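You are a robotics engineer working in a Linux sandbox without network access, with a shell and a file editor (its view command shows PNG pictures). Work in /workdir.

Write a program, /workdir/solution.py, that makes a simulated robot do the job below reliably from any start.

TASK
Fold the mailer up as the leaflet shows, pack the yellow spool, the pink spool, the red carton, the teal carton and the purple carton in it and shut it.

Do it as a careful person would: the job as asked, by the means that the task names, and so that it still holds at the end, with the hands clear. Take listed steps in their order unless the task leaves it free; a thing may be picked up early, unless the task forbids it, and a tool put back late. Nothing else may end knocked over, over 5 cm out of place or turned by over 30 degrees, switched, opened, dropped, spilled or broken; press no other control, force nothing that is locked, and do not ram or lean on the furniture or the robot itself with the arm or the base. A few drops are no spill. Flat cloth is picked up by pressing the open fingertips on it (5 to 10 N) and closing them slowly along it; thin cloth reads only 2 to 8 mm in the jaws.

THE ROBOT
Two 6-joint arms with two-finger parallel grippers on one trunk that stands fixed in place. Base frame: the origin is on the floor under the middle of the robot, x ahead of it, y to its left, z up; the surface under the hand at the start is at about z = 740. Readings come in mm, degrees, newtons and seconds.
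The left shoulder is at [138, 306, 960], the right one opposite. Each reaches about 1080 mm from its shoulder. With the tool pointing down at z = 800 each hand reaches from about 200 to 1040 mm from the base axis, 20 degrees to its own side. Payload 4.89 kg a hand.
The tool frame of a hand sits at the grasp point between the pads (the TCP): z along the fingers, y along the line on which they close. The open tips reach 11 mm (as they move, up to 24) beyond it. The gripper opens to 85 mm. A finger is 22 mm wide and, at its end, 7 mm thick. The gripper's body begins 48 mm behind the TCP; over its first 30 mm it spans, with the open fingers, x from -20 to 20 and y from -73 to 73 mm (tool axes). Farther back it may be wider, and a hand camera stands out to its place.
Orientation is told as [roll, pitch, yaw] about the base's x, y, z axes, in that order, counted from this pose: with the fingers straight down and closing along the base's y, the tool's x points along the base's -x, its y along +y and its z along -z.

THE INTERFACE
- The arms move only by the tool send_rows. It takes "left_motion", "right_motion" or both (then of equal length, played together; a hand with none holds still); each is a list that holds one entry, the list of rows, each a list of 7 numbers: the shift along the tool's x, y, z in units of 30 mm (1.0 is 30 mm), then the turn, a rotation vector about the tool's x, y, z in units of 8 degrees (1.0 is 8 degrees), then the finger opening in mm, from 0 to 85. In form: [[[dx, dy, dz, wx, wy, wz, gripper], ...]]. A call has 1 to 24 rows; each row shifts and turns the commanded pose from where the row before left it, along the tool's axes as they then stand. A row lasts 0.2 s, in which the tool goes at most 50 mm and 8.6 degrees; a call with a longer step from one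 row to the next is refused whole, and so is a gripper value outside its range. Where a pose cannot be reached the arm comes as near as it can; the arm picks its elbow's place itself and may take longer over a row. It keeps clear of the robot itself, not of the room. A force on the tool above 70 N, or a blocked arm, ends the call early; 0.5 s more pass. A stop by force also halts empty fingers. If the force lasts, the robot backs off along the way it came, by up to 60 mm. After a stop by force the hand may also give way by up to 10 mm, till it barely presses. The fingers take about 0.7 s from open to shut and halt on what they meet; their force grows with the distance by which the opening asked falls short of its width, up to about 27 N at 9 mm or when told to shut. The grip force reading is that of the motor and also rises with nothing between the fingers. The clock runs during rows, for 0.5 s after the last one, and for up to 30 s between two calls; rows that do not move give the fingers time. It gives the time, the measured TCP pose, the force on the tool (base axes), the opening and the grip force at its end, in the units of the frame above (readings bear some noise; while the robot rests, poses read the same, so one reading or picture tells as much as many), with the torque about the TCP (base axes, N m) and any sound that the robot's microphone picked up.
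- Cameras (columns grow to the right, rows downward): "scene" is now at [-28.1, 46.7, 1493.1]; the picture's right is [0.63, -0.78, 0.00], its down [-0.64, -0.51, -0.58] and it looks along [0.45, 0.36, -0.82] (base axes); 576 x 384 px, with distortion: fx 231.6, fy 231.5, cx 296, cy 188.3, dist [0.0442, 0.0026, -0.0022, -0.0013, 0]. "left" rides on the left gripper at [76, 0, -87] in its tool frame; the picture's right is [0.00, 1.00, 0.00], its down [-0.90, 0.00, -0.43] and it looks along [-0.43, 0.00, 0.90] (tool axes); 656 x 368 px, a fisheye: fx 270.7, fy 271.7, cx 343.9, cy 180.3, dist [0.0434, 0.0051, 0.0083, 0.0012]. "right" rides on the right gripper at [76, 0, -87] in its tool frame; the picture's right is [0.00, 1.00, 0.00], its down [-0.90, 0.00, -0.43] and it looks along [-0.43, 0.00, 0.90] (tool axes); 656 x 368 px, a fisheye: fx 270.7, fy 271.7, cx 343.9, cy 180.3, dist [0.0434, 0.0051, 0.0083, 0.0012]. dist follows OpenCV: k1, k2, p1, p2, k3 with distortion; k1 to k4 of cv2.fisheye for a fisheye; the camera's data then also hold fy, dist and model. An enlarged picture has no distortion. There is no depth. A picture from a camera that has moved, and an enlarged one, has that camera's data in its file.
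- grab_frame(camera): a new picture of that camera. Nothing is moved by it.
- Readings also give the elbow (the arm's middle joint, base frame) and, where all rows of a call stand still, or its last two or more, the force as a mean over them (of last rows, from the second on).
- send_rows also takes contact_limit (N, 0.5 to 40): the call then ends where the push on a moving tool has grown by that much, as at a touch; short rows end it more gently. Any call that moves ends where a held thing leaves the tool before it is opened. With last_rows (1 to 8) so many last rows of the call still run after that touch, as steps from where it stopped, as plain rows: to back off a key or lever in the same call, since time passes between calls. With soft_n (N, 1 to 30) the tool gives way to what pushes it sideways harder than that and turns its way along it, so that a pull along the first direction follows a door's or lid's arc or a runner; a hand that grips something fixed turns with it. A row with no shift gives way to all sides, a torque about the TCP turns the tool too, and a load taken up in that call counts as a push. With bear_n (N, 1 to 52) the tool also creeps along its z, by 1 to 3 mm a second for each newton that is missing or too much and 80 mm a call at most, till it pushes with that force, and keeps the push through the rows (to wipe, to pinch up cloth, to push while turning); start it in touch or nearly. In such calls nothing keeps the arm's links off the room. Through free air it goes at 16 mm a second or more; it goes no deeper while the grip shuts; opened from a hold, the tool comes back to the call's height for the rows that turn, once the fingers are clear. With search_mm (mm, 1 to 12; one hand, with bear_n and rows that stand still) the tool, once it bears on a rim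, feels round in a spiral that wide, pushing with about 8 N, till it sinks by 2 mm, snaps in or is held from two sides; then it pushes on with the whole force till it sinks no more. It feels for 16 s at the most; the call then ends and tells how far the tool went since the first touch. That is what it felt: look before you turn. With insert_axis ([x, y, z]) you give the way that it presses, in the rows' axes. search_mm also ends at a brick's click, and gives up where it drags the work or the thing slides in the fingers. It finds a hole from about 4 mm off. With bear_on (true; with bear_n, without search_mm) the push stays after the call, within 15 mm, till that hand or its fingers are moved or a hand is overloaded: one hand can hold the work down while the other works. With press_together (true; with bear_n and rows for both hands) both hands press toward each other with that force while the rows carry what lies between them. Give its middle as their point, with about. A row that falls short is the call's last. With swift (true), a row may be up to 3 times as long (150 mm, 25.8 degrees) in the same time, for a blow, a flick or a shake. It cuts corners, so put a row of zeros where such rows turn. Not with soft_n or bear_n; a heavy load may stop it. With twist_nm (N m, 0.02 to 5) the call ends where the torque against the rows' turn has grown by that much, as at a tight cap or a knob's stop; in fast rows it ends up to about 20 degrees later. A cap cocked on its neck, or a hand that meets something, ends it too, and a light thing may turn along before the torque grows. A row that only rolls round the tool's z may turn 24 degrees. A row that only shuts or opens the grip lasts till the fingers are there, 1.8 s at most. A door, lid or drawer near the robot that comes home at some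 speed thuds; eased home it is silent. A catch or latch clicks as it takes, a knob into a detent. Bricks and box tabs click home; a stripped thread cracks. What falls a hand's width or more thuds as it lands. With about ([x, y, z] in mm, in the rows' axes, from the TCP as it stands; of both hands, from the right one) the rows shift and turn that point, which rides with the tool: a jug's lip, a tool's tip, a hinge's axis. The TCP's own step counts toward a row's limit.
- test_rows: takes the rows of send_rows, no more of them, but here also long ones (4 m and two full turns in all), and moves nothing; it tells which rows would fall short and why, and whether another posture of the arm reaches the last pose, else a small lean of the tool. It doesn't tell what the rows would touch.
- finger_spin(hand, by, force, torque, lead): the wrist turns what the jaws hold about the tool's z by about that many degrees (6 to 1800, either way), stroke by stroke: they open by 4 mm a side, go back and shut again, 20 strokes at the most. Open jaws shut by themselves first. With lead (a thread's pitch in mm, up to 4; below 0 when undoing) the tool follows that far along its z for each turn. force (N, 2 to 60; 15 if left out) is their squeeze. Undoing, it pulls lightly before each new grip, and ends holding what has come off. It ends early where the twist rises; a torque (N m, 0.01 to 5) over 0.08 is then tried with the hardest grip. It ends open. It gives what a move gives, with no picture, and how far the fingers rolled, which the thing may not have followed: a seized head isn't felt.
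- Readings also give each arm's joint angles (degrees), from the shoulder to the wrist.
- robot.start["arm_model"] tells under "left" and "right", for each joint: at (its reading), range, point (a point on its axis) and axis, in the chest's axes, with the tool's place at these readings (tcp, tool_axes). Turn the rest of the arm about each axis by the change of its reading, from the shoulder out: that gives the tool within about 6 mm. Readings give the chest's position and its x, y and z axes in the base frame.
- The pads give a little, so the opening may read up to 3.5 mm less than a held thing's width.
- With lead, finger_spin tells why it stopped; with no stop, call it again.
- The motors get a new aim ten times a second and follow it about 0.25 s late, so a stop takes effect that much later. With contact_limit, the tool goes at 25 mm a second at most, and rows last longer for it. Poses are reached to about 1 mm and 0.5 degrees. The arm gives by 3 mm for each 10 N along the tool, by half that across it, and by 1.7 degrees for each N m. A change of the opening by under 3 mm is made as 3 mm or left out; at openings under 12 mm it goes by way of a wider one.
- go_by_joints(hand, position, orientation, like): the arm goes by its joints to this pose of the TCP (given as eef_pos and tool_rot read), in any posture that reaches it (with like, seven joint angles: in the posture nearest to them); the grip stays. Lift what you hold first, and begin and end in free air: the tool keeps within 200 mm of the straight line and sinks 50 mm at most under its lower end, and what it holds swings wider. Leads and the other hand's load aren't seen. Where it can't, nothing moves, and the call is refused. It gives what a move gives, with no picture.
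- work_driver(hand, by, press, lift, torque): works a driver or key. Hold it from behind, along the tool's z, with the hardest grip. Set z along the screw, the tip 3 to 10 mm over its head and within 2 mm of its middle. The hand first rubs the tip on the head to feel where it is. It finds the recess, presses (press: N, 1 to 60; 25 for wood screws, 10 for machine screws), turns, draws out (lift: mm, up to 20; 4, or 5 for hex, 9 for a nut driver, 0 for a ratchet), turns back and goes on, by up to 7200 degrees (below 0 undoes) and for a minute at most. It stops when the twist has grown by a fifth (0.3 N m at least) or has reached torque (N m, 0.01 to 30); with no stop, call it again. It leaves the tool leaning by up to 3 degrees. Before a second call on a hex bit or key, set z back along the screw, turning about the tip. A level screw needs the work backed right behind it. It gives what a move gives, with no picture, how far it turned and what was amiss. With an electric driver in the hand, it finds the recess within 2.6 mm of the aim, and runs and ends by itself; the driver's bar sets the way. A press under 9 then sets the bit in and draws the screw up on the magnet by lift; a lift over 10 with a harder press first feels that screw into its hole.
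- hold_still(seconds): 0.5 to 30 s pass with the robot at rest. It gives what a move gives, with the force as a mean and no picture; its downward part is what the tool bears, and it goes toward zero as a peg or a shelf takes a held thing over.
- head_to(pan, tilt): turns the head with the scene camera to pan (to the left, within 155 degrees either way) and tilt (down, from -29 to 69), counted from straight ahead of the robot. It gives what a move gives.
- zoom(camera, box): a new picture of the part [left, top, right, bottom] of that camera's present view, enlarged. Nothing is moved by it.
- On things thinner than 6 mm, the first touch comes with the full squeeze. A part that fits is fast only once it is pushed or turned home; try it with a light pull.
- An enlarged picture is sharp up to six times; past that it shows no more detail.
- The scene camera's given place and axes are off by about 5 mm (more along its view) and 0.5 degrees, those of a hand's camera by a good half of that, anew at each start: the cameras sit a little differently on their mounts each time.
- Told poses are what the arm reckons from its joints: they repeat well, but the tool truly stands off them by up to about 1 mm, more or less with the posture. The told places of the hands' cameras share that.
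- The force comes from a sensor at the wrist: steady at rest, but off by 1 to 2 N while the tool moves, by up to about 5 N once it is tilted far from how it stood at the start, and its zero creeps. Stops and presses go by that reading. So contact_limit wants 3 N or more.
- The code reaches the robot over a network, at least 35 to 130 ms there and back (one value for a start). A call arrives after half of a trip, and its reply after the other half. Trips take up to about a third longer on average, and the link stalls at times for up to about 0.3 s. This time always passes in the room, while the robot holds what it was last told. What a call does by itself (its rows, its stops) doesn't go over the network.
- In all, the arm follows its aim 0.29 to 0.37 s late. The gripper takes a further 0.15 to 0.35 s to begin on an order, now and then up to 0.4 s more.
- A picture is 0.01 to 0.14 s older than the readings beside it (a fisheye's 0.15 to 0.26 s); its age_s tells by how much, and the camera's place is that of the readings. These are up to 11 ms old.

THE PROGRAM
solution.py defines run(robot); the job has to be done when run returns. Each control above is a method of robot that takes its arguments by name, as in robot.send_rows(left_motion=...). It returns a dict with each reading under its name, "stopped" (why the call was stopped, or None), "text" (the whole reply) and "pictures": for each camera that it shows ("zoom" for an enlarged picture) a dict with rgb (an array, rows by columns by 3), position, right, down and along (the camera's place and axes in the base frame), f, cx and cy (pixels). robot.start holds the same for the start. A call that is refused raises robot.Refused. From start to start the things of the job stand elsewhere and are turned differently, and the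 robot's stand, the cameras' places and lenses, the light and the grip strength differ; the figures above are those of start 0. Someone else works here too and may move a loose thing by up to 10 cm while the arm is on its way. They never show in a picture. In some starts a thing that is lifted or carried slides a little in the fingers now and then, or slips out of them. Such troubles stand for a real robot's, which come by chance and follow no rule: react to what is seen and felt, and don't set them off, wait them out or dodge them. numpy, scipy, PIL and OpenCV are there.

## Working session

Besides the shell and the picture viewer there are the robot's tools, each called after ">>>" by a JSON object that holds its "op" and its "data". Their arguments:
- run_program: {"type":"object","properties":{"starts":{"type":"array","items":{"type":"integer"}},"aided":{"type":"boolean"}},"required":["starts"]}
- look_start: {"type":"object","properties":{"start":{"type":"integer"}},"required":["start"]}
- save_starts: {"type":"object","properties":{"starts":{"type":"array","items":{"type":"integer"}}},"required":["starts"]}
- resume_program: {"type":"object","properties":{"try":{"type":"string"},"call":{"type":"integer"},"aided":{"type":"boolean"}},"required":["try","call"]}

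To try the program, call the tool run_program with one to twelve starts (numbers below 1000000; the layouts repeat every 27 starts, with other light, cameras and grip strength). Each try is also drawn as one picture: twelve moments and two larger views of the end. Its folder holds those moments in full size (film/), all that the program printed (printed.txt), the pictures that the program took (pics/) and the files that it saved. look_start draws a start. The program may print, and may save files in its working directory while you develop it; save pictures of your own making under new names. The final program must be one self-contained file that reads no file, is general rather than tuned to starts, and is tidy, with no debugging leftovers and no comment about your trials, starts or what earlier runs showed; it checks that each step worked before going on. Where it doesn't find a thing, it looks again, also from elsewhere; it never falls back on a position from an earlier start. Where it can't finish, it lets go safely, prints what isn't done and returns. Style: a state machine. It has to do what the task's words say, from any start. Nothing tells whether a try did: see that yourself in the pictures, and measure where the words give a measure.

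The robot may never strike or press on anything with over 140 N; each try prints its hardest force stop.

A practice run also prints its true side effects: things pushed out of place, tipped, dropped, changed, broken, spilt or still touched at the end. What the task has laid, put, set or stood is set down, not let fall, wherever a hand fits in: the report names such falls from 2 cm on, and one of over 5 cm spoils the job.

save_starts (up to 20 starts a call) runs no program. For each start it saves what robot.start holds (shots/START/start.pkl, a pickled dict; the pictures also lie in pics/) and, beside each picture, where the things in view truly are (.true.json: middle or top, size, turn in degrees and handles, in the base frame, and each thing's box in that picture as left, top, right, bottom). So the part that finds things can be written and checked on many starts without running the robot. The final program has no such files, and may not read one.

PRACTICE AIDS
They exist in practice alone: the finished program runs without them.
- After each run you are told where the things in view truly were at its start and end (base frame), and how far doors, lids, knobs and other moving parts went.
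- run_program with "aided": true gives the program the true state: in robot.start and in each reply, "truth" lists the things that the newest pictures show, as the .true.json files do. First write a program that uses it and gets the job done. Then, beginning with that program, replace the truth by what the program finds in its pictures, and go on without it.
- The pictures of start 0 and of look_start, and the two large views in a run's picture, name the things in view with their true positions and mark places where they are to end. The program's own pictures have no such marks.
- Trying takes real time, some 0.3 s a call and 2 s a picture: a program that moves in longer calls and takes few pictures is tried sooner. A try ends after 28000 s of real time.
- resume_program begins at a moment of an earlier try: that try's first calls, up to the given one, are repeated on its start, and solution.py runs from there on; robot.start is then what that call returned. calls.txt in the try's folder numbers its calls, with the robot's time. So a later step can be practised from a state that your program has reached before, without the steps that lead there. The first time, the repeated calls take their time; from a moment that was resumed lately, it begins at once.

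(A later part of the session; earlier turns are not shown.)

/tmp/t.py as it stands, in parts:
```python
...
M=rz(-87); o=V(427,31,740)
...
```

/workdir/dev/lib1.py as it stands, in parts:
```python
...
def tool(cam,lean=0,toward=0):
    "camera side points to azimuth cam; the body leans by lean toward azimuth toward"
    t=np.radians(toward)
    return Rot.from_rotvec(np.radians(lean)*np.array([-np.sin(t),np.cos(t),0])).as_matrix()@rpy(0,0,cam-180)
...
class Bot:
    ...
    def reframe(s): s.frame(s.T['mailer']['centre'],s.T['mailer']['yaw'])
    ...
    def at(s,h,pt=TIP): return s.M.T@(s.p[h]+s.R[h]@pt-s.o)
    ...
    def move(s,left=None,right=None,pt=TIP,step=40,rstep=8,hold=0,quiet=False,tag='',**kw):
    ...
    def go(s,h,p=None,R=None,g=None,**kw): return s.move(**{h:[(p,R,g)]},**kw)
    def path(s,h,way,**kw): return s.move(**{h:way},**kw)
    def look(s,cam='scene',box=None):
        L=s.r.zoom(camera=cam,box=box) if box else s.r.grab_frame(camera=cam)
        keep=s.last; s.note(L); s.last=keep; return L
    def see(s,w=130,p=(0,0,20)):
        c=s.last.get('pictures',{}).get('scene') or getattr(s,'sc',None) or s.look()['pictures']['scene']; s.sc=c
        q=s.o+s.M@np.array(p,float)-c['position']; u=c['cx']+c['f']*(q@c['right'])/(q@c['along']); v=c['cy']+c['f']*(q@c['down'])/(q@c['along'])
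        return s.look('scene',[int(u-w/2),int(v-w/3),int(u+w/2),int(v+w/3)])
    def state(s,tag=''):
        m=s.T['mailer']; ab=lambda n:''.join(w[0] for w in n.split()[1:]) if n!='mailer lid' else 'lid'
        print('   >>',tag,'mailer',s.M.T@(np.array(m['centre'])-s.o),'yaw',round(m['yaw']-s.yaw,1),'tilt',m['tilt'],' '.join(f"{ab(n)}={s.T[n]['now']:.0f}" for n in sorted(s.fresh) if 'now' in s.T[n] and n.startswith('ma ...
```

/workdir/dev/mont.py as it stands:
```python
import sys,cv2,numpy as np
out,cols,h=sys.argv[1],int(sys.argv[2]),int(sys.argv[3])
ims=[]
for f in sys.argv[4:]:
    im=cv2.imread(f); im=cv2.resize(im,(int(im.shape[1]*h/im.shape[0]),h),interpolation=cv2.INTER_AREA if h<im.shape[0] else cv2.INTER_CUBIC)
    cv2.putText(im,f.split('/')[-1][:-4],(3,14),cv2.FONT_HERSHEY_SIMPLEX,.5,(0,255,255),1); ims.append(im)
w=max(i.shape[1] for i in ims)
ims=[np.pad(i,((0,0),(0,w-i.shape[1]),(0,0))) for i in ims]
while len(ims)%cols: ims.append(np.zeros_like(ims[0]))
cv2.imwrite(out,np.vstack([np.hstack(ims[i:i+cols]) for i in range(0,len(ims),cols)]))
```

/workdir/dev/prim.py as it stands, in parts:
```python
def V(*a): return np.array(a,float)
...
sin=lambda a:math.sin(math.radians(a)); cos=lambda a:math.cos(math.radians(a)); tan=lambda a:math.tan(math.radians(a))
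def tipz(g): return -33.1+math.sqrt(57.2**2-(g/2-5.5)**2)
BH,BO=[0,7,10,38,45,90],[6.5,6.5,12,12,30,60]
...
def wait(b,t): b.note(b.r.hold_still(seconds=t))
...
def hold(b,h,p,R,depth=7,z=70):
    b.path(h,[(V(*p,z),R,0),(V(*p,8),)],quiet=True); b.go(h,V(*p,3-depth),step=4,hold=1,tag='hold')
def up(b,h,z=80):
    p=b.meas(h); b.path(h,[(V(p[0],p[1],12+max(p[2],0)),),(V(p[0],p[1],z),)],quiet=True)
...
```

>>> {"op": "resume_program", "data": {"try": "016_start14", "call": 46, "aided": true}}

```text
start 14: the program ran to its end; ended at 144 s after 26 calls; force stops 0; side effects: none; picture: runs/019_start14/film.png
truly, at the start (base frame, mm): mailer middle [426.0, 31.0, 741.0], turned -87.0 degrees; yellow spool middle [546.0, 274.0, 748.0], turned 2.0 degrees; mailer inside top [428.0, 31.0, 743.0], turned -87.0 degrees; pink spool middle [309.0, 229.0, 748.0], turned -6.0 degrees; red carton middle [454.0, -235.0, 748.0], turned -16.0 degrees; teal carton middle [366.0, -307.0, 748.0], turned 8.0 degrees; purple carton middle [548.0, -317.0, 748.0], turned 27.0 degrees; leaflet middle [776.0, 353.0, 873.0], turned -92.0 degrees; mailer left lid wing middle [609.0, 155.0, 741.0], turned to 0.0 degrees (shut 90.0, open 0.0); mailer left back ear middle [515.0, 161.0, 741.0], turned to 0.0 degrees (shut 90.0, open 0.0); mailer left side middle [420.0, 156.0, 741.0], turned to 0.0 degrees (shut 90.0, open 0.0); mailer lid middle [612.0, 40.0, 741.0], turned to -0.0 degrees (shut 90.0, open 0.0); mailer back wall middle [522.0, 35.0, 741.0], turned to -0.0 degrees (shut 90.0, open 0.0); mailer lid flap middle [698.0, 44.0, 741.0], turned to 0.0 degrees (shut 90.0, open 0.0); red bead pot middle [515.0, 510.0, 753.0], turned -90.0 degrees; mailer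 left front ear middle [322.0, 151.0, 741.0], turned to -0.0 degrees (shut 90.0, open 0.0)
truly, at the end (base frame, mm): mailer middle [428.0, 31.0, 742.0], turned -87.0 degrees; yellow spool middle [546.0, 274.0, 748.0], turned 2.0 degrees; mailer inside top [430.0, 31.0, 743.0], turned -87.0 degrees; pink spool middle [309.0, 229.0, 748.0], turned -6.0 degrees; red carton middle [454.0, -235.0, 748.0], turned -16.0 degrees; teal carton middle [366.0, -307.0, 748.0], turned 8.0 degrees; purple carton middle [548.0, -317.0, 748.0], turned 27.0 degrees; mailer right front ear middle [358.0, -54.0, 773.0], turned to 78.1 degrees (shut 90.0, open 0.0); mailer left front ear middle [350.0, 109.0, 773.0], turned to 77.9 degrees (shut 90.0, open 0.0); mailer front wall middle [332.0, 26.0, 742.0], turned to 0.2 degrees (shut 90.0, open 0.0); mailer wall top middle [305.0, 25.0, 742.0], turned to -0.3 degrees (shut 90.0, open 0.0); mailer inner wall middle [278.0, 24.0, 742.0], turned to -0.1 degrees (shut 90.0, open 0.0); mailer left back ear middle [497.0, 117.0, 772.0], turned to 79.9 degrees (shut 90.0, open 0.0); mailer right back ear middle [505.0, -49.0, 772.0], turned to 78.9 degrees (shut 90.0, open 0.0); mailer right side middle [433.0, -78.0, 765.0], turned to 72.7 degrees (shut 90.0, open 0.0); mailer left side middle [423.0, 139.0, 765.0], turned to 72.6 degrees (shut 90.0, open 0.0)
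truly, parts that move: mailer left lid wing turns from 90 (shut) to 0 (open) degrees: 0 at the start, 0 to 0 on the way, 0 at the end; mailer left back ear turns from 90 (shut) to 0 (open) degrees: 0 at the start, 0 to 79.9 on the way, 79.9 at the end; mailer left side turns from 90 (shut) to 0 (open) degrees: 0 at the start, 0 to 72.6 on the way, 72.6 at the end; mailer lid turns from 90 (shut) to 0 (open) degrees: -0 at the start, -0 to -0 on the way, -0 at the end; mailer back wall turns from 90 (shut) to 0 (open) degrees: -0 at the start, -0 to -0 on the way, 0 at the end; mailer lid flap turns from 90 (shut) to 0 (open) degrees: 0 at the start, 0 to 0 on the way, 0 at the end; mailer left front ear turns from 90 (shut) to 0 (open) degrees: -0 at the start, -0 to 78 on the way, 77.9 at the end; mailer right side turns from 90 (shut) to 0 (open) degrees: 72.7 at the start, 72.7 to 72.7 on the way, 72.7 at the end
   >>  mailer [0. 0. 2.] yaw 0.0 tilt 0 bw=-0 fw=0 lbe=80 lfe=78 ls=73 rbe=79 rfe=78 rs=73 wt=-0
hold 111.6s l cmd[ 0. 20. -4.] got[ 0.4 21.   7.3] F[-2.6 -7.2 33.3] w0.0 
load -3.0 7.1 lifted 119.0s r cmd[  -0.  -156.8   55.3] got[  -0.  -157.9   55.8] F[-0.2 -0.3  0.1] w0.0 
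   >>  mailer [0. 0. 1.] yaw 0.0 tilt 0 bw=0 fw=0 iw=-0 lbe=80 ls=73 rbe=79 rfe=78 rs=73 wt=-0
back 121.2s r cmd[   0. -186.    3.] got[  -0.  -187.2    3.5] F[0.2 0.1 0.2] w0.0 
   >>  mailer [0.1 1.  1. ] yaw 0.0 tilt 0 bw=0 fw=0 iw=-0 lbe=80 lfe=78 ls=73 rbe=79 rs=73 wt=-0
up 124.3s r cmd[  0.  -81.1  84.4] got[ -0.1 -81.6  84.3] F[0.  0.1 0.2] w0.0 
   >>  mailer [0.1 1.  1. ] yaw 0.0 tilt 0 bw=0 fw=0 lbe=80 lfe=78 ls=73 rbe=79 rfe=78 rs=73 wt=-0
opened 126.2s r cmd[  0.  -80.6  77.7] got[ -0.  -80.7  78.2] F[-0.1  0.1  0.6] w44.4 
   >>  mailer [0.1 1.  1. ] yaw 0.0 tilt 0 bw=0 fw=0 lbe=80 lfe=78 ls=73 rbe=79 rfe=78 rs=73 wt=-0
roll(45, 60) 127.8s r cmd[ -0.  -69.1  66.9] got[ -0.1 -69.5  67.6] F[ 0.1 -0.2  0.3] w44.4 
   >>  mailer [0.1 1.  1. ] yaw 0.0 tilt 0 bw=0 fw=0 lbe=80 lfe=78 ls=73 rbe=79 rfe=78 rs=73 wt=-0
roll(75, 90) 129.5s r cmd[ -0.  -62.8  48.9] got[ -0.6 -63.3  49.9] F[-0.  -0.3  0.2] w44.4 
   >>  mailer [0.1 1.  1. ] yaw 0.0 tilt 0 bw=0 fw=0 iw=-0 lbe=80 lfe=78 ls=73 rbe=79 rfe=78 wt=-0
roll(105, 120) 131.2s r cmd[ -0.  -59.8  29.7] got[  0.3 -59.8  30. ] F[-0.2  0.7  0. ] w44.4 
   >>  mailer [0.1 1.  1. ] yaw 0.0 tilt 0 bw=0 fw=0 iw=-0 lbe=80 lfe=78 ls=73 rbe=79 rfe=78 wt=-0
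down 133.6s r cmd[ -0. -66.  14.] got[ -0.2 -66.4  14.1] F[-0.2  0.3  0.5] w22.3 
   >>  mailer [0.1 1.  1. ] yaw 0.0 tilt 0 bw=0 fw=0 iw=-0 lbe=80 lfe=78 ls=73 rbe=79 rfe=78 wt=-0
near 135.5s r cmd[ -0. -68.  14.] got[ -0.1 -67.8  14.5] F[ 0.1  0.1 -0.1] w14.5 
   >>  mailer [0.1 1.  1. ] yaw 0.0 tilt 0 bw=0 fw=0 iw=-0 lbe=80 lfe=78 ls=73 rbe=79 rfe=78 wt=-0
pinch 138.0s r cmd[ -0. -68.  14.] got[ -0.2 -68.7  14. ] F[ 0.1  0.6 -0.1] w4.9 
   >>  mailer [0.1 1.  1. ] yaw 0.0 tilt 0 bw=0 fw=0 iw=-0 lbe=80 lfe=78 ls=73 rbe=79 rfe=78 wt=-0
open 140.3s r cmd[ -0. -68.  14.] got[ -0.3 -68.1  14.2] F[0.  0.5 0.2] w29.6 
   >>  mailer [0.1 1.  1. ] yaw 0.0 tilt 0 bw=0 fw=0 iw=-0 lbe=80 lfe=78 ls=73 rbe=79 rfe=78 wt=-0
 141.8s r cmd[ -0. -68. 120.] got[  0.3 -68.4 120. ] F[ 0.3  0.2 -0.2] w29.6 
   >>  mailer [0.1 1.  1. ] yaw 0.0 tilt 0 bw=0 fw=0 lbe=80 lfe=78 ls=73 rbe=79 rfe=78 rs=73 wt=-0
   >>  mailer [0.1 1.  2. ] yaw 0.0 tilt 0 fw=0 iw=-0 lbe=80 lfe=78 ls=73 rbe=79 rfe=78 rs=73 wt=-0
```

```bash
cd /workdir; dev/pr
```

```text
04:15:15
```

```bash
cd /workdir; sed -n '46,58p' runs/019_start14/calls.txt; cat > dev/e10.py <<'E'
def run(robot):
    b=Bot(robot,(427,31),-87); b.look(); b.reframe()
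    Rh=tool(120,28,100)
    b.move(left=[((0,20,150),tool(190),0),((0,20,100),Rh,0)],right=[((0,-180,150),tool(0),0)],quiet=True)
    hold(b,'left',(0,20),Rh,depth=4)
    h='right'; hg,u,L=V(0,-71.5,0),V(0,-1,0),100.5
    P=lambda r,a:hg+u*(6.5+r*cos(a))+Z*(-2+r*sin(a))
    b.path(h,[(P(L+6,0)+Z*10,),(P(L+4,0)+Z*3,),(P(L+4,0),)],hold=1,step=30)
    b.look('right',[228,80,428,280])
    for r in(L-2,L-4.5): b.go(h,P(r,0),hold=1,step=3)
    for a in(2,4,7,10,14,20,28,36): b.go(h,P(r,a),hold=1,step=4,tag=str(a)); b.state()
    b.see()
E
dev/mk dev/prim.py dev/e10.py
```

```text
46 103.5 s zoom
47 103.6 s grab_frame
48 108.7 s send_rows
49 110.0 s send_rows
50 111.6 s send_rows
51 114.1 s send_rows
52 115.4 s send_rows
53 116.5 s send_rows
54 119.0 s send_rows
55 121.2 s send_rows
56 124.3 s send_rows
57 124.4 s grab_frame
58 124.5 s zoom
05:41:37
```

>>> {"op": "resume_program", "data": {"try": "016_start14", "call": 46, "aided": true}}

```text
start 14: the program ran to its end; ended at 128 s after 18 calls; force stops 0; side effects: order box is still touched; picture: runs/020_start14/film.png
truly, at the start (base frame, mm): mailer middle [426.0, 31.0, 741.0], turned -87.0 degrees; yellow spool middle [546.0, 274.0, 748.0], turned 2.0 degrees; mailer inside top [428.0, 31.0, 743.0], turned -87.0 degrees; pink spool middle [309.0, 229.0, 748.0], turned -6.0 degrees; red carton middle [454.0, -235.0, 748.0], turned -16.0 degrees; teal carton middle [366.0, -307.0, 748.0], turned 8.0 degrees; purple carton middle [548.0, -317.0, 748.0], turned 27.0 degrees; leaflet middle [776.0, 353.0, 873.0], turned -92.0 degrees; mailer left lid wing middle [609.0, 155.0, 741.0], turned to 0.0 degrees (shut 90.0, open 0.0); mailer left back ear middle [515.0, 161.0, 741.0],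 turned to 0.0 degrees (shut 90.0, open 0.0); mailer left side middle [420.0, 156.0, 741.0], turned to 0.0 degrees (shut 90.0, open 0.0); mailer lid middle [612.0, 40.0, 741.0], turned to -0.0 degrees (shut 90.0, open 0.0); mailer back wall middle [522.0, 35.0, 741.0], turned to -0.0 degrees (shut 90.0, open 0.0); mailer lid flap middle [698.0, 44.0, 741.0], turned to 0.0 degrees (shut 90.0, open 0.0); red bead pot middle [515.0, 510.0, 753.0], turned -90.0 degrees; mailer left front ear middle [322.0, 151.0, 741.0], turned to -0.0 degrees (shut 90.0, open 0.0)
truly, at the end (base frame, mm): mailer middle [429.0, 31.0, 741.0], turned -87.0 degrees; yellow spool middle [546.0, 274.0, 748.0], turned 2.0 degrees; mailer inside top [431.0, 31.0, 743.0], turned -87.0 degrees; pink spool middle [309.0, 229.0, 748.0], turned -6.0 degrees; red carton middle [454.0, -235.0, 748.0], turned -16.0 degrees; teal carton middle [366.0, -307.0, 748.0], turned 8.0 degrees; purple carton middle [548.0, -317.0, 748.0], turned 27.0 degrees; mailer back wall middle [525.0, 35.0, 742.0], turned to 0.0 degrees (shut 90.0, open 0.0); mailer inner wall middle [279.0, 24.0, 742.0], turned to -0.2 degrees (shut 90.0, open 0.0); mailer wall top middle [306.0, 25.0, 742.0], turned to -0.4 degrees (shut 90.0, open 0.0); mailer left back ear middle [498.0, 117.0, 772.0], turned to 79.8 degrees (shut 90.0, open 0.0); mailer right back ear middle [506.0, -49.0, 772.0], turned to 78.9 degrees (shut 90.0, open 0.0); mailer front wall middle [333.0, 26.0, 742.0], turned to 0.5 degrees (shut 90.0, open 0.0); mailer left side middle [424.0, 139.0, 765.0], turned to 72.6 degrees (shut 90.0, open 0.0); mailer right side middle [434.0, -78.0, 765.0], turned to 72.7 degrees (shut 90.0, open 0.0); mailer right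 front ear middle [359.0, -54.0, 773.0], turned to 78.1 degrees (shut 90.0, open 0.0)
truly, parts that move: mailer left lid wing turns from 90 (shut) to 0 (open) degrees: 0 at the start, 0 to 0 on the way, 0 at the end; mailer left back ear turns from 90 (shut) to 0 (open) degrees: 0 at the start, 0 to 79.9 on the way, 79.8 at the end; mailer left side turns from 90 (shut) to 0 (open) degrees: 0 at the start, 0 to 72.6 on the way, 72.6 at the end; mailer lid turns from 90 (shut) to 0 (open) degrees: -0 at the start, -0 to -0 on the way, -0 at the end; mailer back wall turns from 90 (shut) to 0 (open) degrees: -0 at the start, -0 to -0 on the way, 0 at the end; mailer lid flap turns from 90 (shut) to 0 (open) degrees: 0 at the start, 0 to 0 on the way, 0 at the end; mailer left front ear turns from 90 (shut) to 0 (open) degrees: -0 at the start, -0 to 78 on the way, 78 at the end; mailer right side turns from 90 (shut) to 0 (open) degrees: 72.7 at the start, 72.7 to 72.7 on the way, 72.7 at the end
hold 111.5s l cmd[ 0. 20. -1.] got[ 0.6 20.9  7.4] F[-1.9 -5.1 24.7] w0.0 
 113.8s r cmd[   0.  -182.5   -2. ] got[   0.1 -182.7   -1.5] F[-0.1  0.2  0.1] w0.0 
 115.3s r cmd[  -0.  -176.5   -2. ] got[   0.  -178.5   -2.1] F[-0.3 -4.4  0.7] w0.0 
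 116.4s r cmd[  -0. -174.   -2.] got[   0.  -178.5   -2. ] F[ -0.5 -10.2   1.9] w0.0 
2 117.5s r cmd[  -0.  -173.9    1.4] got[   0.1 -177.2    0.2] F[ 0.  -5.6 -0.2] w0.0 
   >>  mailer [0.1 1.  1. ] yaw 0.0 tilt 0 bw=0 fw=1 iw=0 lbe=80 ls=73 rbe=79 rfe=78 rs=73 wt=0
4 118.7s r cmd[  -0.  -173.8    4.7] got[   0.2 -176.3    3.5] F[-0.  -6.  -0.3] w0.0 
   >>  mailer [0.1 1.  1. ] yaw 0.0 tilt 0 bw=0 fw=2 iw=0 lbe=80 ls=73 rbe=79 rfe=78 rs=73 wt=1
7 120.0s r cmd[  -0.  -173.3    9.7] got[   0.2 -175.7    9.4] F[ 0.3 -5.9 -0.4] w0.0 
   >>  mailer [0.1 1.  1. ] yaw 0.0 tilt 0 bw=0 fw=4 iw=2 lbe=80 ls=73 rbe=79 rfe=78 rs=73 wt=2
10 121.3s r cmd[  -0.  -172.5   14.7] got[   0.6 -175.1   14.5] F[ 0.2 -5.1 -0.1] w0.0 
   >>  mailer [0.1 1.  1. ] yaw 0.0 tilt 0 bw=0 fw=6 iw=3 lbe=80 ls=73 rbe=79 rfe=78 rs=73 wt=4
14 122.6s r cmd[   0.  -171.1   21.2] got[   0.4 -173.4   21.3] F[ 0.4 -5.5 -0.1] w0.0 
   >>  mailer [0.1 2.  1. ] yaw 0.0 tilt 0 bw=0 fw=8 iw=5 lbe=80 ls=73 rbe=79 rfe=78 rs=73 wt=5
20 124.1s r cmd[   0.  -168.2   30.8] got[   0.3 -170.6   30.1] F[-0.4 -4.4 -0.2] w0.0 
   >>  mailer [0.1 2.  1. ] yaw 0.0 tilt 0 bw=0 fw=11 iw=6 lbe=80 ls=73 rbe=79 rfe=78 rs=73 wt=8
28 125.9s r cmd[   0.  -162.8   43.1] got[   0.5 -163.1   43.5] F[ 0.2  0.4 -0.1] w0.0 
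   >>  mailer [0.1 2.  1. ] yaw 0.0 tilt 0 bw=0 fw=0 iw=-0 lbe=80 ls=73 rbe=79 rfe=78 rs=73 wt=-0
36 127.6s r cmd[   0.  -155.7   54.4] got[   0.5 -155.7   54.6] F[-0.2  0.4  0. ] w0.0 
   >>  mailer [0.1 2.  1. ] yaw 0.0 tilt 0 bw=0 fw=0 iw=-0 lbe=80 ls=73 rbe=79 rfe=78 rs=73 wt=-0
```

```bash
cd /workdir
cat > dev/prim2.py <<'E'
def hold(b,h,p,R,force=30,toward=None,z=70):
    "press the shut fingers on the card with a force that leans a little against the work"
    low=min((R@V(x,y,0))[2] for x in(-9,9) for y in(-6,6)); P=V(*p,3-low)
    F=V(0,0,-force)+(0 if toward is None else toward*force*.15); a=R[:,2]
    b.path(h,[(V(*p,z),R,0),(P+Z*6,)],quiet=True); b.path(h,[(P,),(P+.17*F+.15*a*(a@F),)],step=4,hold=1,tag='hold')
E
cat > dev/e8.py <<'E'
def front(b,h,R,g=44):
    hg,u,L=V(0,-71.5,0),V(0,-1,0),100.5
    lift(b,h,V(0,-121,0),u,51,R,force=14,a1=52); wait(b,2); b.state()
    off=u*g/2+Z*(tipz(g)-23.8)
    p=b.at(h)
    b.path(h,[(p+u*12,),(hg+u*(L+13)+Z*25,),(hg+u*(L+13)+Z*.5,)],step=15,hold=1,tag='back'); b.state(); b.see()
    def C(a,c):
        "finger behind a chain with the wall at a and the inner wall c further"
        x,z=48*cos(a)+7*cos(a+c/2)+45.5*cos(a+c),1.5+48*sin(a)+7*sin(a+c/2)+45.5*sin(a+c)
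        zz=max(.5,z-16); return hg+u*(x+1.5*sin(a+c)+np.interp(z-zz,BH,BO)-1.5)+Z*zz
    for seg in([(0,18),(5,24),(10,28)],[(20,32),(30,32),(40,30)],[(50,28),(60,26),(70,24),(80,22),(90,20)]):
        b.path(h,[(C(*ac),) for ac in seg],step=15,hold=1,tag='up'); b.state()
    b.see()
    def D(c,r):
        y=-71.5+r*sin(c)-1.5*cos(c); z=49.5+r*cos(c)+1.5*sin(c)
        return V(0,y-(6.5 if c<=90 else 0),z)+off
    b.go(h,D(45,36),None,g,hold=4,tag='opened'); b.state()
    for cs in((55,65),(75,90),(105,120)):
        b.path(h,[(D(c,35+c/40),) for c in cs],step=8,hold=1,tag=f'roll{cs}'); b.state()
    b.see()
    b.path(h,[(V(0,-64,22),None,32),(V(0,-66,14),None,22)],step=4,hold=2,tag='down'); b.state(); b.see()
    b.go(h,V(0,-68,14),None,14,hold=4,tag='near'); b.state()
    b.go(h,V(0,-68,14),None,5,hold=6,tag='pinch'); b.state(); b.see()
    b.go(h,None,None,30,hold=4,tag='open'); b.state()
    b.go(h,V(0,-68,120),hold=1); b.state()
def run(robot):
    b=Bot(robot,(427,31),-87); b.look(); b.reframe(); b.state()
    Rh=tool(120,28,100)
    b.move(left=[((0,20,150),tool(190),0),((0,20,100),Rh,0)],right=[((0,-180,150),tool(0),0)],quiet=True)
    hold(b,'left',(0,20),Rh,32,V(0,-1,0))
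    front(b,'right',tool(0)); up(b,'left',150); b.see(); b.state()
E
dev/mk dev/prim.py dev/prim2.py dev/e8.py
```

```text
05:44:08
```

>>> {"op": "resume_program", "data": {"try": "016_start14", "call": 46, "aided": true}}

```text
start 14: the program ran to its end; ended at 150 s after 30 calls; force stops 0; side effects: none; picture: runs/021_start14/film.png
truly, at the start (base frame, mm): mailer middle [426.0, 31.0, 741.0], turned -87.0 degrees; yellow spool middle [546.0, 274.0, 748.0], turned 2.0 degrees; mailer inside top [428.0, 31.0, 743.0], turned -87.0 degrees; pink spool middle [309.0, 229.0, 748.0], turned -6.0 degrees; red carton middle [454.0, -235.0, 748.0], turned -16.0 degrees; teal carton middle [366.0, -307.0, 748.0], turned 8.0 degrees; purple carton middle [548.0, -317.0, 748.0], turned 27.0 degrees; leaflet middle [776.0, 353.0, 873.0], turned -92.0 degrees; mailer left lid wing middle [609.0, 155.0, 741.0], turned to 0.0 degrees (shut 90.0, open 0.0); mailer left back ear middle [515.0, 161.0, 741.0], turned to 0.0 degrees (shut 90.0, open 0.0); mailer left side middle [420.0, 156.0, 741.0], turned to 0.0 degrees (shut 90.0, open 0.0); mailer lid middle [612.0, 40.0, 741.0], turned to -0.0 degrees (shut 90.0, open 0.0); mailer back wall middle [522.0, 35.0, 741.0], turned to -0.0 degrees (shut 90.0, open 0.0); mailer lid flap middle [698.0, 44.0, 741.0], turned to 0.0 degrees (shut 90.0, open 0.0); red bead pot middle [515.0, 510.0, 753.0], turned -90.0 degrees; mailer left front ear middle [322.0, 151.0, 741.0], turned to -0.0 degrees (shut 90.0, open 0.0)
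truly, at the end (base frame, mm): mailer middle [429.0, 30.0, 742.0], turned -87.0 degrees; yellow spool middle [546.0, 274.0, 748.0], turned 2.0 degrees; mailer inside top [430.0, 30.0, 743.0], turned -87.0 degrees; pink spool middle [309.0, 229.0, 748.0], turned -6.0 degrees; red carton middle [454.0, -235.0, 748.0], turned -16.0 degrees; teal carton middle [366.0, -307.0, 748.0], turned 8.0 degrees; purple carton middle [548.0, -317.0, 748.0], turned 27.0 degrees; mailer left front ear middle [351.0, 108.0, 773.0], turned to 77.9 degrees (shut 90.0, open 0.0); mailer right front ear middle [358.0, -54.0, 773.0], turned to 78.0 degrees (shut 90.0, open 0.0); mailer front wall middle [333.0, 26.0, 742.0], turned to 0.1 degrees (shut 90.0, open 0.0); mailer wall top middle [306.0, 25.0, 742.0], turned to 12.9 degrees (shut 90.0, open 0.0); mailer inner wall middle [280.0, 23.0, 751.0], turned to 7.1 degrees (shut 90.0, open 0.0); mailer left back ear middle [498.0, 117.0, 772.0], turned to 79.8 degrees (shut 90.0, open 0.0); mailer right back ear middle [506.0, -50.0, 772.0], turned to 78.8 degrees (shut 90.0, open 0.0); mailer left side middle [424.0, 139.0, 765.0], turned to 72.6 degrees (shut 90.0, open 0.0); mailer right side middle [434.0, -78.0, 765.0], turned to 72.7 degrees (shut 90.0, open 0.0)
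truly, parts that move: mailer left lid wing turns from 90 (shut) to 0 (open) degrees: 0 at the start, 0 to 0 on the way, 0 at the end; mailer left back ear turns from 90 (shut) to 0 (open) degrees: 0 at the start, 0 to 79.9 on the way, 79.8 at the end; mailer left side turns from 90 (shut) to 0 (open) degrees: 0 at the start, 0 to 72.6 on the way, 72.6 at the end; mailer lid turns from 90 (shut) to 0 (open) degrees: -0 at the start, -0 to -0 on the way, -0 at the end; mailer back wall turns from 90 (shut) to 0 (open) degrees: -0 at the start, -0 to -0 on the way, 0 at the end; mailer lid flap turns from 90 (shut) to 0 (open) degrees: 0 at the start, 0 to 0 on the way, 0 at the end; mailer left front ear turns from 90 (shut) to 0 (open) degrees: -0 at the start, -0 to 78 on the way, 77.9 at the end; mailer right side turns from 90 (shut) to 0 (open) degrees: 72.7 at the start, 72.7 to 72.7 on the way, 72.7 at the end
8 rs=73 wt=30
back 124.0s r cmd[   0.  -185.     0.5] got[  -0.1 -185.4    0.9] F[-0.1  0.3  0.3] w0.0 
   >>  mailer [1.2 2.9 1. ] yaw 0.0 tilt 0 bw=0 fw=-0 iw=7 lbe=80 lfe=78 ls=73 rbe=79 rs=73 wt=13
up 125.7s r cmd[  -0.  -172.4   24.7] got[  -0.2 -172.8   24.9] F[-0.2  0.3 -0.2] w0.0 
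   >>  mailer [1.2 2.9 1. ] yaw 0.0 tilt 0 bw=0 fw=0 iw=7 lbe=80 ls=73 rbe=79 rfe=78 rs=73 wt=13
up 127.9s r cmd[   0.  -139.8   64.8] got[   0.3 -140.3   64.9] F[-0.2  0.3 -0.3] w0.0 
   >>  mailer [1.2 2.9 1. ] yaw 0.0 tilt 0 bw=0 fw=0 iw=7 lbe=80 ls=73 rbe=79 rfe=78 rs=73 wt=13
up 130.8s r cmd[ -0.  -66.6  83.1] got[  0.  -67.   83.4] F[-0.2  0.3  0.1] w0.0 
   >>  mailer [1.1 1.9 1. ] yaw 0.0 tilt 0 bw=0 fw=0 lbe=80 lfe=78 ls=73 rbe=79 rfe=78 rs=73 wt=13
opened 132.6s r cmd[  0.  -75.6  73.9] got[ -0.  -75.9  74.2] F[-0.1  0.3  0.5] w44.4 
   >>  mailer [1.1 1.9 1. ] yaw 0.0 tilt 0 bw=0 fw=0 iw=7 lbe=80 lfe=78 ls=73 rbe=79 rfe=78 wt=13
roll(55, 65) 133.9s r cmd[ -0.  -67.4  64.2] got[ -0.3 -67.8  63.8] F[-0.2 -0.4  0.4] w44.4 
   >>  mailer [1.1 1.9 1. ] yaw 0.0 tilt 0 bw=0 fw=0 iw=7 lbe=80 lfe=78 ls=73 rbe=79 rfe=78 wt=13
roll(75, 90) 135.5s r cmd[ -0.  -62.8  48.9] got[ -0.4 -63.2  49.2] F[-0.2  0.2  0.6] w44.4 
   >>  mailer [1.1 1.9 1. ] yaw 0.0 tilt 0 bw=0 fw=0 iw=7 lbe=80 lfe=78 ls=73 rbe=79 rfe=78 wt=13
roll(105, 120) 137.2s r cmd[ -0.  -59.8  29.7] got[ -0.4 -59.9  29.7] F[-0.2  0.4  0.4] w44.4 
   >>  mailer [1.1 1.9 1. ] yaw 0.0 tilt 0 bw=0 fw=0 iw=7 lbe=80 lfe=78 ls=73 rbe=79 rfe=78 wt=13
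down 139.6s r cmd[ -0. -66.  14.] got[ -0.5 -66.6  13.8] F[0.4 0.5 0.2] w22.3 
   >>  mailer [1.1 1.9 1. ] yaw 0.0 tilt 0 bw=0 fw=0 iw=7 lbe=80 lfe=78 ls=73 rbe=79 rfe=78 wt=13
near 141.5s r cmd[ -0. -68.  14.] got[ -0.5 -68.1  13.9] F[0.  0.3 0.2] w14.5 
   >>  mailer [1.1 1.9 1. ] yaw 0.0 tilt 0 bw=0 fw=0 iw=7 lbe=80 lfe=78 ls=73 rbe=79 rfe=78 wt=13
pinch 144.0s r cmd[ -0. -68.  14.] got[ -0.5 -68.3  14. ] F[0.  0.3 0.1] w4.9 
   >>  mailer [1.1 1.9 1. ] yaw 0.0 tilt 0 bw=0 fw=0 iw=7 lbe=80 lfe=78 ls=73 rbe=79 rfe=78 wt=13
open 146.3s r cmd[ -0. -68.  14.] got[ -0.5 -68.5  14.1] F[-0.1  0.3  0.5] w29.6 
   >>  mailer [1.1 1.9 1. ] yaw 0.0 tilt 0 bw=0 fw=0 iw=7 lbe=80 lfe=78 ls=73 rbe=79 rfe=78 wt=13
 147.8s r cmd[ -0. -68. 120.] got[ -0.2 -69.2 120. ] F[-0.2  0.2 -0.1] w29.6 
   >>  mailer [1.1 1.9 1. ] yaw 0.0 tilt 0 bw=0 fw=0 lbe=80 lfe=78 ls=73 rbe=79 rfe=78 rs=73 wt=13
   >>  mailer [1.1 1.9 2. ] yaw 0.0 tilt 0 fw=0 iw=7 lbe=80 lfe=78 ls=73 rbe=79 rfe=78 rs=73 wt=13
```

```bash
cd /workdir; dev/pr
```

```text
05:45:11
```

```bash
cd /workdir; head -8 runs/021_start14/printed.txt; sed -n '46,62p' runs/021_start14/calls.txt; cat > dev/pr <<'E'
#!/bin/bash
# print the head of the last run's output that the tool reply leaves out
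cd /workdir; f=$(ls -d runs/* | tail -1)/printed.txt; n=$(wc -c < $f); [ $n -gt 2900 ] && head -c $((n-2800)) $f; echo; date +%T
E
cat >> dev/prim2.py <<'E'
def chain(parts):
    "points of the outer face of a chain of (length, crease angle)"
    p,a,out=V(0,1.5),0,[]
    for L,t in parts:
        a+=t; d=V(cos(a),sin(a)); out.append(p+V(d[1],-d[0])*1.5+np.linspace(0,L,int(L)+1)[:,None]*d); p=p+L*d
    return np.concatenate(out)
def behind(parts,below=16,zmin=.5):
    "(out, up) of the shut fingers' tip when they touch the chain's outer face"
    c=chain(parts); z=max(zmin,c[-1-int(below),1] if parts and sum(t for _,t in parts)>90 else c[-1,1]-below)
    c=c[c[:,1]>=z-.01]; return (c[:,0]+np.interp(c[:,1]-z,BH,BO)).max(),z
E
cat > dev/e8.py <<'E'
def front(b,h,R,g=44):
    hg,u,L=V(0,-71.5,0),V(0,-1,0),100.5
    lift(b,h,V(0,-121,0),u,51,R,force=14,a1=52); wait(b,1.5); b.state()
    off=u*g/2+Z*(tipz(g)-23.8)
    p=b.at(h)
    b.path(h,[(p+u*12,),(hg+u*(L+13)+Z*25,),(hg+u*(L+13)+Z*.5,)],step=15,hold=1,tag='back'); b.state(); b.see()
    def C(a,c):
        x,z=behind([(48,a),(7,c*.58),(45.5,c*.42)]); return hg+u*x+Z*z
    print([C(*ac) for ac in[(0,20),(0,35),(0,48),(10,52)]])
    for seg in([(0,20),(0,35),(0,48)],[(10,52),(20,52),(30,50),(40,50)],[(50,50),(60,50),(70,50),(80,50),(90,50)]):
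        b.path(h,[(C(*ac),) for ac in seg],step=15,hold=1,tag='up'); b.state()
    b.see()
    def D(c,r):
        y=-71.5+r*sin(c)-1.5*cos(c); z=49.5+r*cos(c)+1.5*sin(c)
        return V(0,y-(6.5 if c<=90 else 0),z)+off
    b.go(h,D(55,36),None,g,hold=4,tag='opened',step=6); b.state()
    for cs in((65,75,90),(105,120)):
        b.path(h,[(D(c,35+c/40),) for c in cs],step=8,hold=1,tag=f'roll{cs}'); b.state()
    b.see()
    b.path(h,[(V(0,-64,22),None,32),(V(0,-66,14),None,22)],step=4,hold=2,tag='down'); b.state(); b.see()
    b.go(h,V(0,-68,14),None,14,hold=4,tag='near'); b.state()
    b.go(h,V(0,-68,14),None,5,hold=6,tag='pinch'); b.state(); b.see()
    b.go(h,None,None,30,hold=4,tag='open'); b.state()
    b.go(h,V(0,-68,120),hold=1); b.state()
def run(robot):
    b=Bot(robot,(427,31),-87); b.look(); b.reframe(); b.state()
    Rh=tool(120,28,100)
    b.move(left=[((0,20,150),tool(190),0),((0,20,100),Rh,0)],right=[((0,-180,150),tool(0),0)],quiet=True)
    hold(b,'left',(0,20),Rh,38,V(0,-1,0))
    front(b,'right',tool(0)); up(b,'left',150); b.see(); b.state()
E
dev/mk dev/prim.py dev/prim2.py dev/e8.py
```

```text
   >>  mailer [0. 0. 2.] yaw 0.0 tilt 0 bw=-0 fw=0 lbe=80 lfe=78 ls=73 rbe=79 rfe=78 rs=73 wt=-0
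hold 111.8s l cmd[ 0.4 17.1 -1.5] got[ 0.2 20.7  7.4] F[-4.1  2.  22. ] w0.0 
load -5.7 14.7 lifted 119.4s r cmd[   0.  -155.4   33.7] got[   0.4 -158.3   35.1] F[ 1.2 -8.6  3.9] w0.0 
   >>  mailer [1.2 2.9 1. ] yaw 0.0 tilt 0 bw=0 fw=0 iw=19 lbe=80 ls=73 rbe=79 rfe=78 rs=73 wt=30
   >>  mailer [1.2 2.9 1. ] yaw 0.0 tilt 0 bw=0 fw=-0 iw=19 lbe=80 ls=73 rbe=79 rfe=78 rs=73 wt=30
back 124.0s r cmd[   0.  -185.     0.5] got[  -0.1 -185.4    0.9] F[-0.1  0.3  0.3] w0.0 
   >>  mailer [1.2 2.9 1. ] yaw 0.0 tilt 0 bw=0 fw=-0 iw=7 lbe=80 lfe=78 ls=73 rbe=79 rs=73 wt=13
up 125.7s r cmd[  -0.  -172.4   24.7] got[  -0.2 -172.8   24.9] F[-0.2  0.3 -0.2] w0.0 
46 103.5 s zoom
47 103.6 s grab_frame
48 108.5 s send_rows
49 109.8 s send_rows
50 111.8 s send_rows
51 114.3 s send_rows
52 115.8 s send_rows
53 116.9 s send_rows
54 119.4 s send_rows
55 122.0 s hold_still
56 124.0 s send_rows
57 124.1 s grab_frame
58 124.2 s zoom
59 125.7 s send_rows
60 127.9 s send_rows
61 130.8 s send_rows
62 130.9 s zoom
05:45:49
```

>>> {"op": "resume_program", "data": {"try": "016_start14", "call": 46, "aided": true}}

```text
start 14: the program ran to its end; ended at 159 s after 29 calls; force stops 0; side effects: none; picture: runs/022_start14/film.png
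truly, at the start (base frame, mm): mailer middle [426.0, 31.0, 741.0], turned -87.0 degrees; yellow spool middle [546.0, 274.0, 748.0], turned 2.0 degrees; mailer inside top [428.0, 31.0, 743.0], turned -87.0 degrees; pink spool middle [309.0, 229.0, 748.0], turned -6.0 degrees; red carton middle [454.0, -235.0, 748.0], turned -16.0 degrees; teal carton middle [366.0, -307.0, 748.0], turned 8.0 degrees; purple carton middle [548.0, -317.0, 748.0], turned 27.0 degrees; leaflet middle [776.0, 353.0, 873.0], turned -92.0 degrees; mailer left lid wing middle [609.0, 155.0, 741.0], turned to 0.0 degrees (shut 90.0, open 0.0); mailer left back ear middle [515.0, 161.0, 741.0], turned to 0.0 degrees (shut 90.0, open 0.0); mailer left side middle [420.0, 156.0, 741.0], turned to 0.0 degrees (shut 90.0, open 0.0); mailer lid middle [612.0, 40.0, 741.0], turned to -0.0 degrees (shut 90.0, open 0.0); mailer back wall middle [522.0, 35.0, 741.0], turned to -0.0 degrees (shut 90.0, open 0.0); mailer lid flap middle [698.0, 44.0, 741.0], turned to 0.0 degrees (shut 90.0, open 0.0); red bead pot middle [515.0, 510.0, 753.0], turned -90.0 degrees; mailer left front ear middle [322.0, 151.0, 741.0], turned to -0.0 degrees (shut 90.0, open 0.0)
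truly, at the end (base frame, mm): mailer middle [428.0, 30.0, 742.0], turned -87.0 degrees; yellow spool middle [546.0, 274.0, 748.0], turned 2.0 degrees; mailer inside top [429.0, 30.0, 743.0], turned -87.0 degrees; pink spool middle [309.0, 229.0, 748.0], turned -6.0 degrees; red carton middle [454.0, -235.0, 748.0], turned -16.0 degrees; teal carton middle [366.0, -307.0, 748.0], turned 8.0 degrees; purple carton middle [548.0, -317.0, 748.0], turned 27.0 degrees; mailer inner wall middle [330.0, 25.0, 808.0], turned to 13.4 degrees (shut 90.0, open 0.0); mailer wall top middle [325.0, 25.0, 782.0], turned to 38.7 degrees (shut 90.0, open 0.0); mailer front wall middle [341.0, 26.0, 760.0], turned to 50.2 degrees (shut 90.0, open 0.0); mailer left front ear middle [350.0, 104.0, 771.0], turned to 78.3 degrees (shut 90.0, open 0.0); mailer right front ear middle [357.0, -51.0, 771.0], turned to 78.2 degrees (shut 90.0, open 0.0); mailer left side middle [423.0, 136.0, 765.0], turned to 79.0 degrees (shut 90.0, open 0.0); mailer right side middle [433.0, -76.0, 765.0], turned to 78.8 degrees (shut 90.0, open 0.0); mailer left back ear middle [497.0, 113.0, 770.0], turned to 79.8 degrees (shut 90.0, open 0.0); mailer right back ear middle [505.0, -46.0, 770.0], turned to 78.9 degrees (shut 90.0, open 0.0)
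truly, parts that move: mailer left lid wing turns from 90 (shut) to 0 (open) degrees: 0 at the start, 0 to 0 on the way, 0 at the end; mailer left back ear turns from 90 (shut) to 0 (open) degrees: 0 at the start, 0 to 79.9 on the way, 79.8 at the end; mailer left side turns from 90 (shut) to 0 (open) degrees: 0 at the start, 0 to 83.8 on the way, 79 at the end; mailer lid turns from 90 (shut) to 0 (open) degrees: -0 at the start, -0 to -0 on the way, -0 at the end; mailer back wall turns from 90 (shut) to 0 (open) degrees: -0 at the start, -0 to 0.1 on the way, 0.1 at the end; mailer lid flap turns from 90 (shut) to 0 (open) degrees: 0 at the start, 0 to 0 on the way, 0 at the end; mailer left front ear turns from 90 (shut) to 0 (open) degrees: -0 at the start, -0 to 104.5 on the way, 78.3 at the end; mailer right side turns from 90 (shut) to 0 (open) degrees: 72.7 at the start, 72.7 to 78.8 on the way, 78.8 at the end
2] F[ 0.1 -0.   0.3] w0.0 
   >>  mailer [1.1 0.9 1. ] yaw 0.0 tilt 0 bw=0 fw=0 iw=7 lbe=80 lfe=78 ls=73 rbe=79 rs=73 wt=13
[array([   0. , -181.6,    1.1]), array([   0. , -176.2,   12.8]), array([   0. , -169.2,   21.6]), array([   0. , -158.8,   37.8])]
up 125.3s r cmd[   0.  -169.2   21.6] got[   0.2 -171.5   22.6] F[ 1.1 -7.8  3. ] w0.0 
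   >>  mailer [1.1 0.9 1. ] yaw 0.0 tilt 0 bw=0 fw=2 iw=16 lbe=80 ls=73 rbe=79 rfe=78 rs=73 wt=26
up 127.6s r cmd[   0.  -124.3   68.4] got[  -0.4 -125.3   69.5] F[ 0.2 -2.4  0.8] w0.0 
   >>  mailer [1.1 0.9 1. ] yaw 0.0 tilt 0 bw=0 fw=38 iw=18 lbe=80 lfe=78 ls=73 rbe=79 rfe=78 wt=34
up 130.1s r cmd[  0.  -53.1  75.6] got[ -0.3 -53.7  77. ] F[ 0.3 -1.3  2.6] w0.0 
   >>  mailer [1.1 0.9 1. ] yaw 0.0 tilt 0 bw=0 fw=89 iw=16 lbe=80 lfe=96 ls=73 rbe=79 rfe=96 wt=31
opened 132.6s r cmd[  0.  -71.4  69.2] got[ -0.7 -71.6  70.9] F[ 0.9 -0.7  3.8] w44.1 
   >>  mailer [1.1 0.9 1. ] yaw 0.0 tilt 0 bw=0 fw=94 iw=14 lbe=80 lfe=103 ls=73 rbe=79 rfe=103 wt=30
roll(65, 75, 90) 134.3s r cmd[ -0.  -62.8  48.9] got[ -0.8 -61.3  52.9] F[-0.9  1.8  8.6] w46.1 
   >>  mailer [1.1 0.9 1. ] yaw 0.0 tilt 0 bw=0 fw=88 iw=19 lbe=80 lfe=104 ls=79 rbe=79 rfe=104 wt=57
roll(105, 120) 136.7s r cmd[ -0.  -59.8  29.7] got[ -0.2 -59.9  31.2] F[0.9 0.1 4.9] w48.7 
   >>  mailer [1.1 0.9 1. ] yaw 0.0 tilt 0 bw=0 fw=85 iw=16 lbe=80 lfe=98 ls=82 rbe=79 rfe=98 wt=64
down 139.1s r cmd[ -0. -66.  14.] got[ -0.9 -65.5  22.5] F[ 1.3 -1.2 19.4] w45.2 
   >>  mailer [1.1 0.9 1. ] yaw 0.0 tilt 0 bw=0 fw=79 iw=27 lbe=80 lfe=88 ls=83 rbe=79 rfe=88 wt=64
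near 140.9s r cmd[ -0. -68.  14.] got[ -0.9 -67.3  21.8] F[ 1.6  0.1 18.3] w45.5 
   >>  mailer [1.1 0.9 1. ] yaw 0.0 tilt 0 bw=0 fw=76 iw=27 lbe=80 lfe=87 ls=84 rbe=79 rfe=87 wt=67
pinch 147.9s r cmd[ -0. -68.  14.] got[ -0.8 -67.8  21.7] F[ 1.3 -1.4 17.8] w45.5 
   >>  mailer [1.1 0.9 1. ] yaw 0.0 tilt 0 bw=0 fw=76 iw=27 lbe=80 lfe=87 ls=84 rbe=79 rfe=87 wt=68
open 154.9s r cmd[ -0. -68.  14.] got[ -0.8 -67.7  21.8] F[0.4 1.3 0.1] w45.2 
   >>  mailer [1.1 0.9 1. ] yaw 0.0 tilt 0 bw=0 fw=76 iw=27 lbe=80 lfe=87 ls=84 rbe=79 rfe=87 wt=68
 156.6s r cmd[ -0. -68. 120.] got[ -0.4 -69.2 102.1] F[-0.2  0.5 -0.4] w29.9 stopped in row 3 (right hand): the held thing left the tool; the commanded pose is now the measured one
   >>  mailer [1.1 0.9 1. ] yaw 0.0 tilt 0 bw=0 fw=50 iw=13 lbe=80 lfe=78 ls=79 rbe=79 rs=79 wt=39
   >>  mailer [1.1 0.9 2. ] yaw 0.0 tilt 0 fw=50 iw=13 lbe=80 lfe=78 ls=79 rbe=79 rfe=78 rs=79 wt=39
```

```bash
cd /workdir; dev/pr
```

```text
   >>  mailer [0. 0. 2.] yaw 0.0 tilt 0 bw=-0 fw=0 lbe=80 lfe=78 ls=73 rbe=79 rfe=78 rs=73 wt=-0
hold 111.8s l cmd[ 0.4 16.5 -3.3] got[ 0.1 20.9  7.3] F[-4.3  1.1 27.6] w0.0 
load -5.4 14.2 lifted 119.5s r cmd[   0.  -155.6   34. ] got[   0.4 
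05:47:19
```

```bash
cd /workdir; ls runs/022_start14/pics; sed -n '46,80p' runs/022_start14/calls.txt | tr '\n' ';'; python dev/mont.py dev/m.png 3 380 $(ls runs/022_start14/pics/*zoom.png | tail -6)
```

```text
063_zoom.json
063_zoom.png
064_scene.json
064_scene.png
077_scene.json
077_scene.png
078_zoom.json
078_zoom.png
082_zoom.json
082_zoom.png
087_zoom.json
087_zoom.png
090_zoom.json
090_zoom.png
094_zoom.json
094_zoom.png
099_zoom.json
099_zoom.png
46 103.5 s zoom;47 103.6 s grab_frame;48 108.5 s send_rows;49 109.9 s send_rows;50 111.8 s send_rows;51 114.3 s send_rows;52 115.8 s send_rows;53 116.9 s send_rows;54 119.5 s send_rows;55 121.6 s hold_still;56 123.5 s send_rows;57 123.6 s grab_frame;58 123.7 s zoom;59 125.3 s send_rows;60 127.6 s send_rows;61 130.1 s send_rows;62 130.2 s zoom;63 132.6 s send_rows;64 134.3 s send_rows;65 136.7 s send_rows;66 136.8 s zoom;67 139.1 s send_rows;68 139.2 s zoom;69 140.9 s send_rows;70 147.9 s send_rows;71 148.0 s zoom;72 154.9 s send_rows;73 156.6 s send_rows;74 158.3 s send_rows;75 158.6 s zoom;
```

View /workdir/dev/m.png

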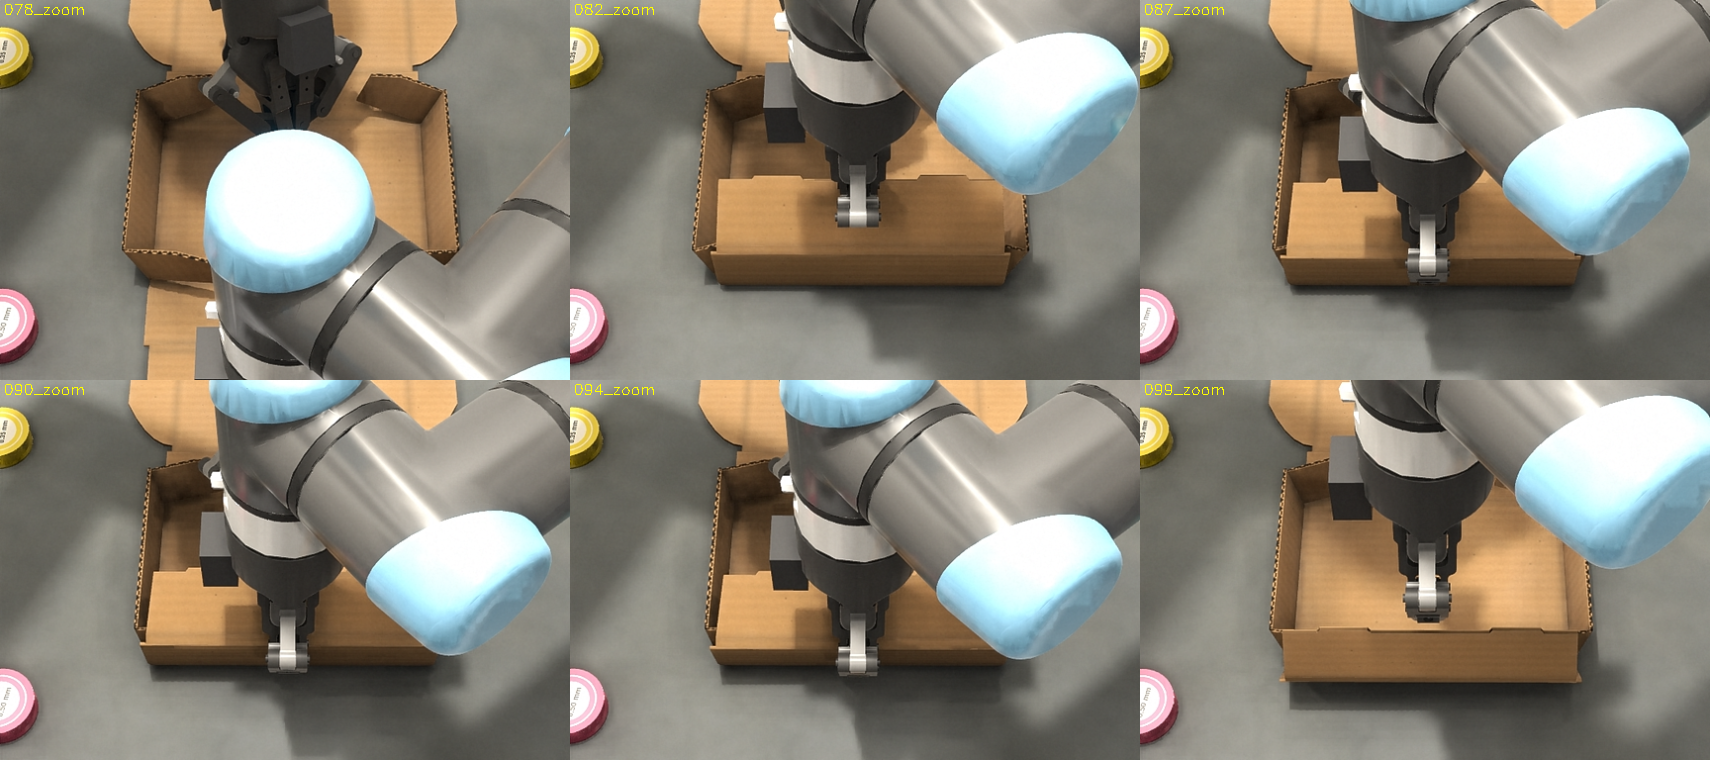

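```bash
cd /workdir; cat > dev/e10.py <<'E'
def run(robot):
    b=Bot(robot,(427,31),-87); b.look('right'); b.state(); b.look('left'); b.look('right',[180,60,480,360]);  b.look('left',[180,0,520,340])
    for n in('front wall','wall top','inner wall','right front ear'):
        t=b.T.get('mailer '+n)
        if t: print(n,t['now'],b.M.T@(t['centre']-b.o),b.M.T@(t['pivot']-b.o),[b.M.T@(x-b.o) for x in t.get('handles',[])])
E
dev/mk dev/prim.py dev/prim2.py dev/e10.py
```

```text
05:47:50
```

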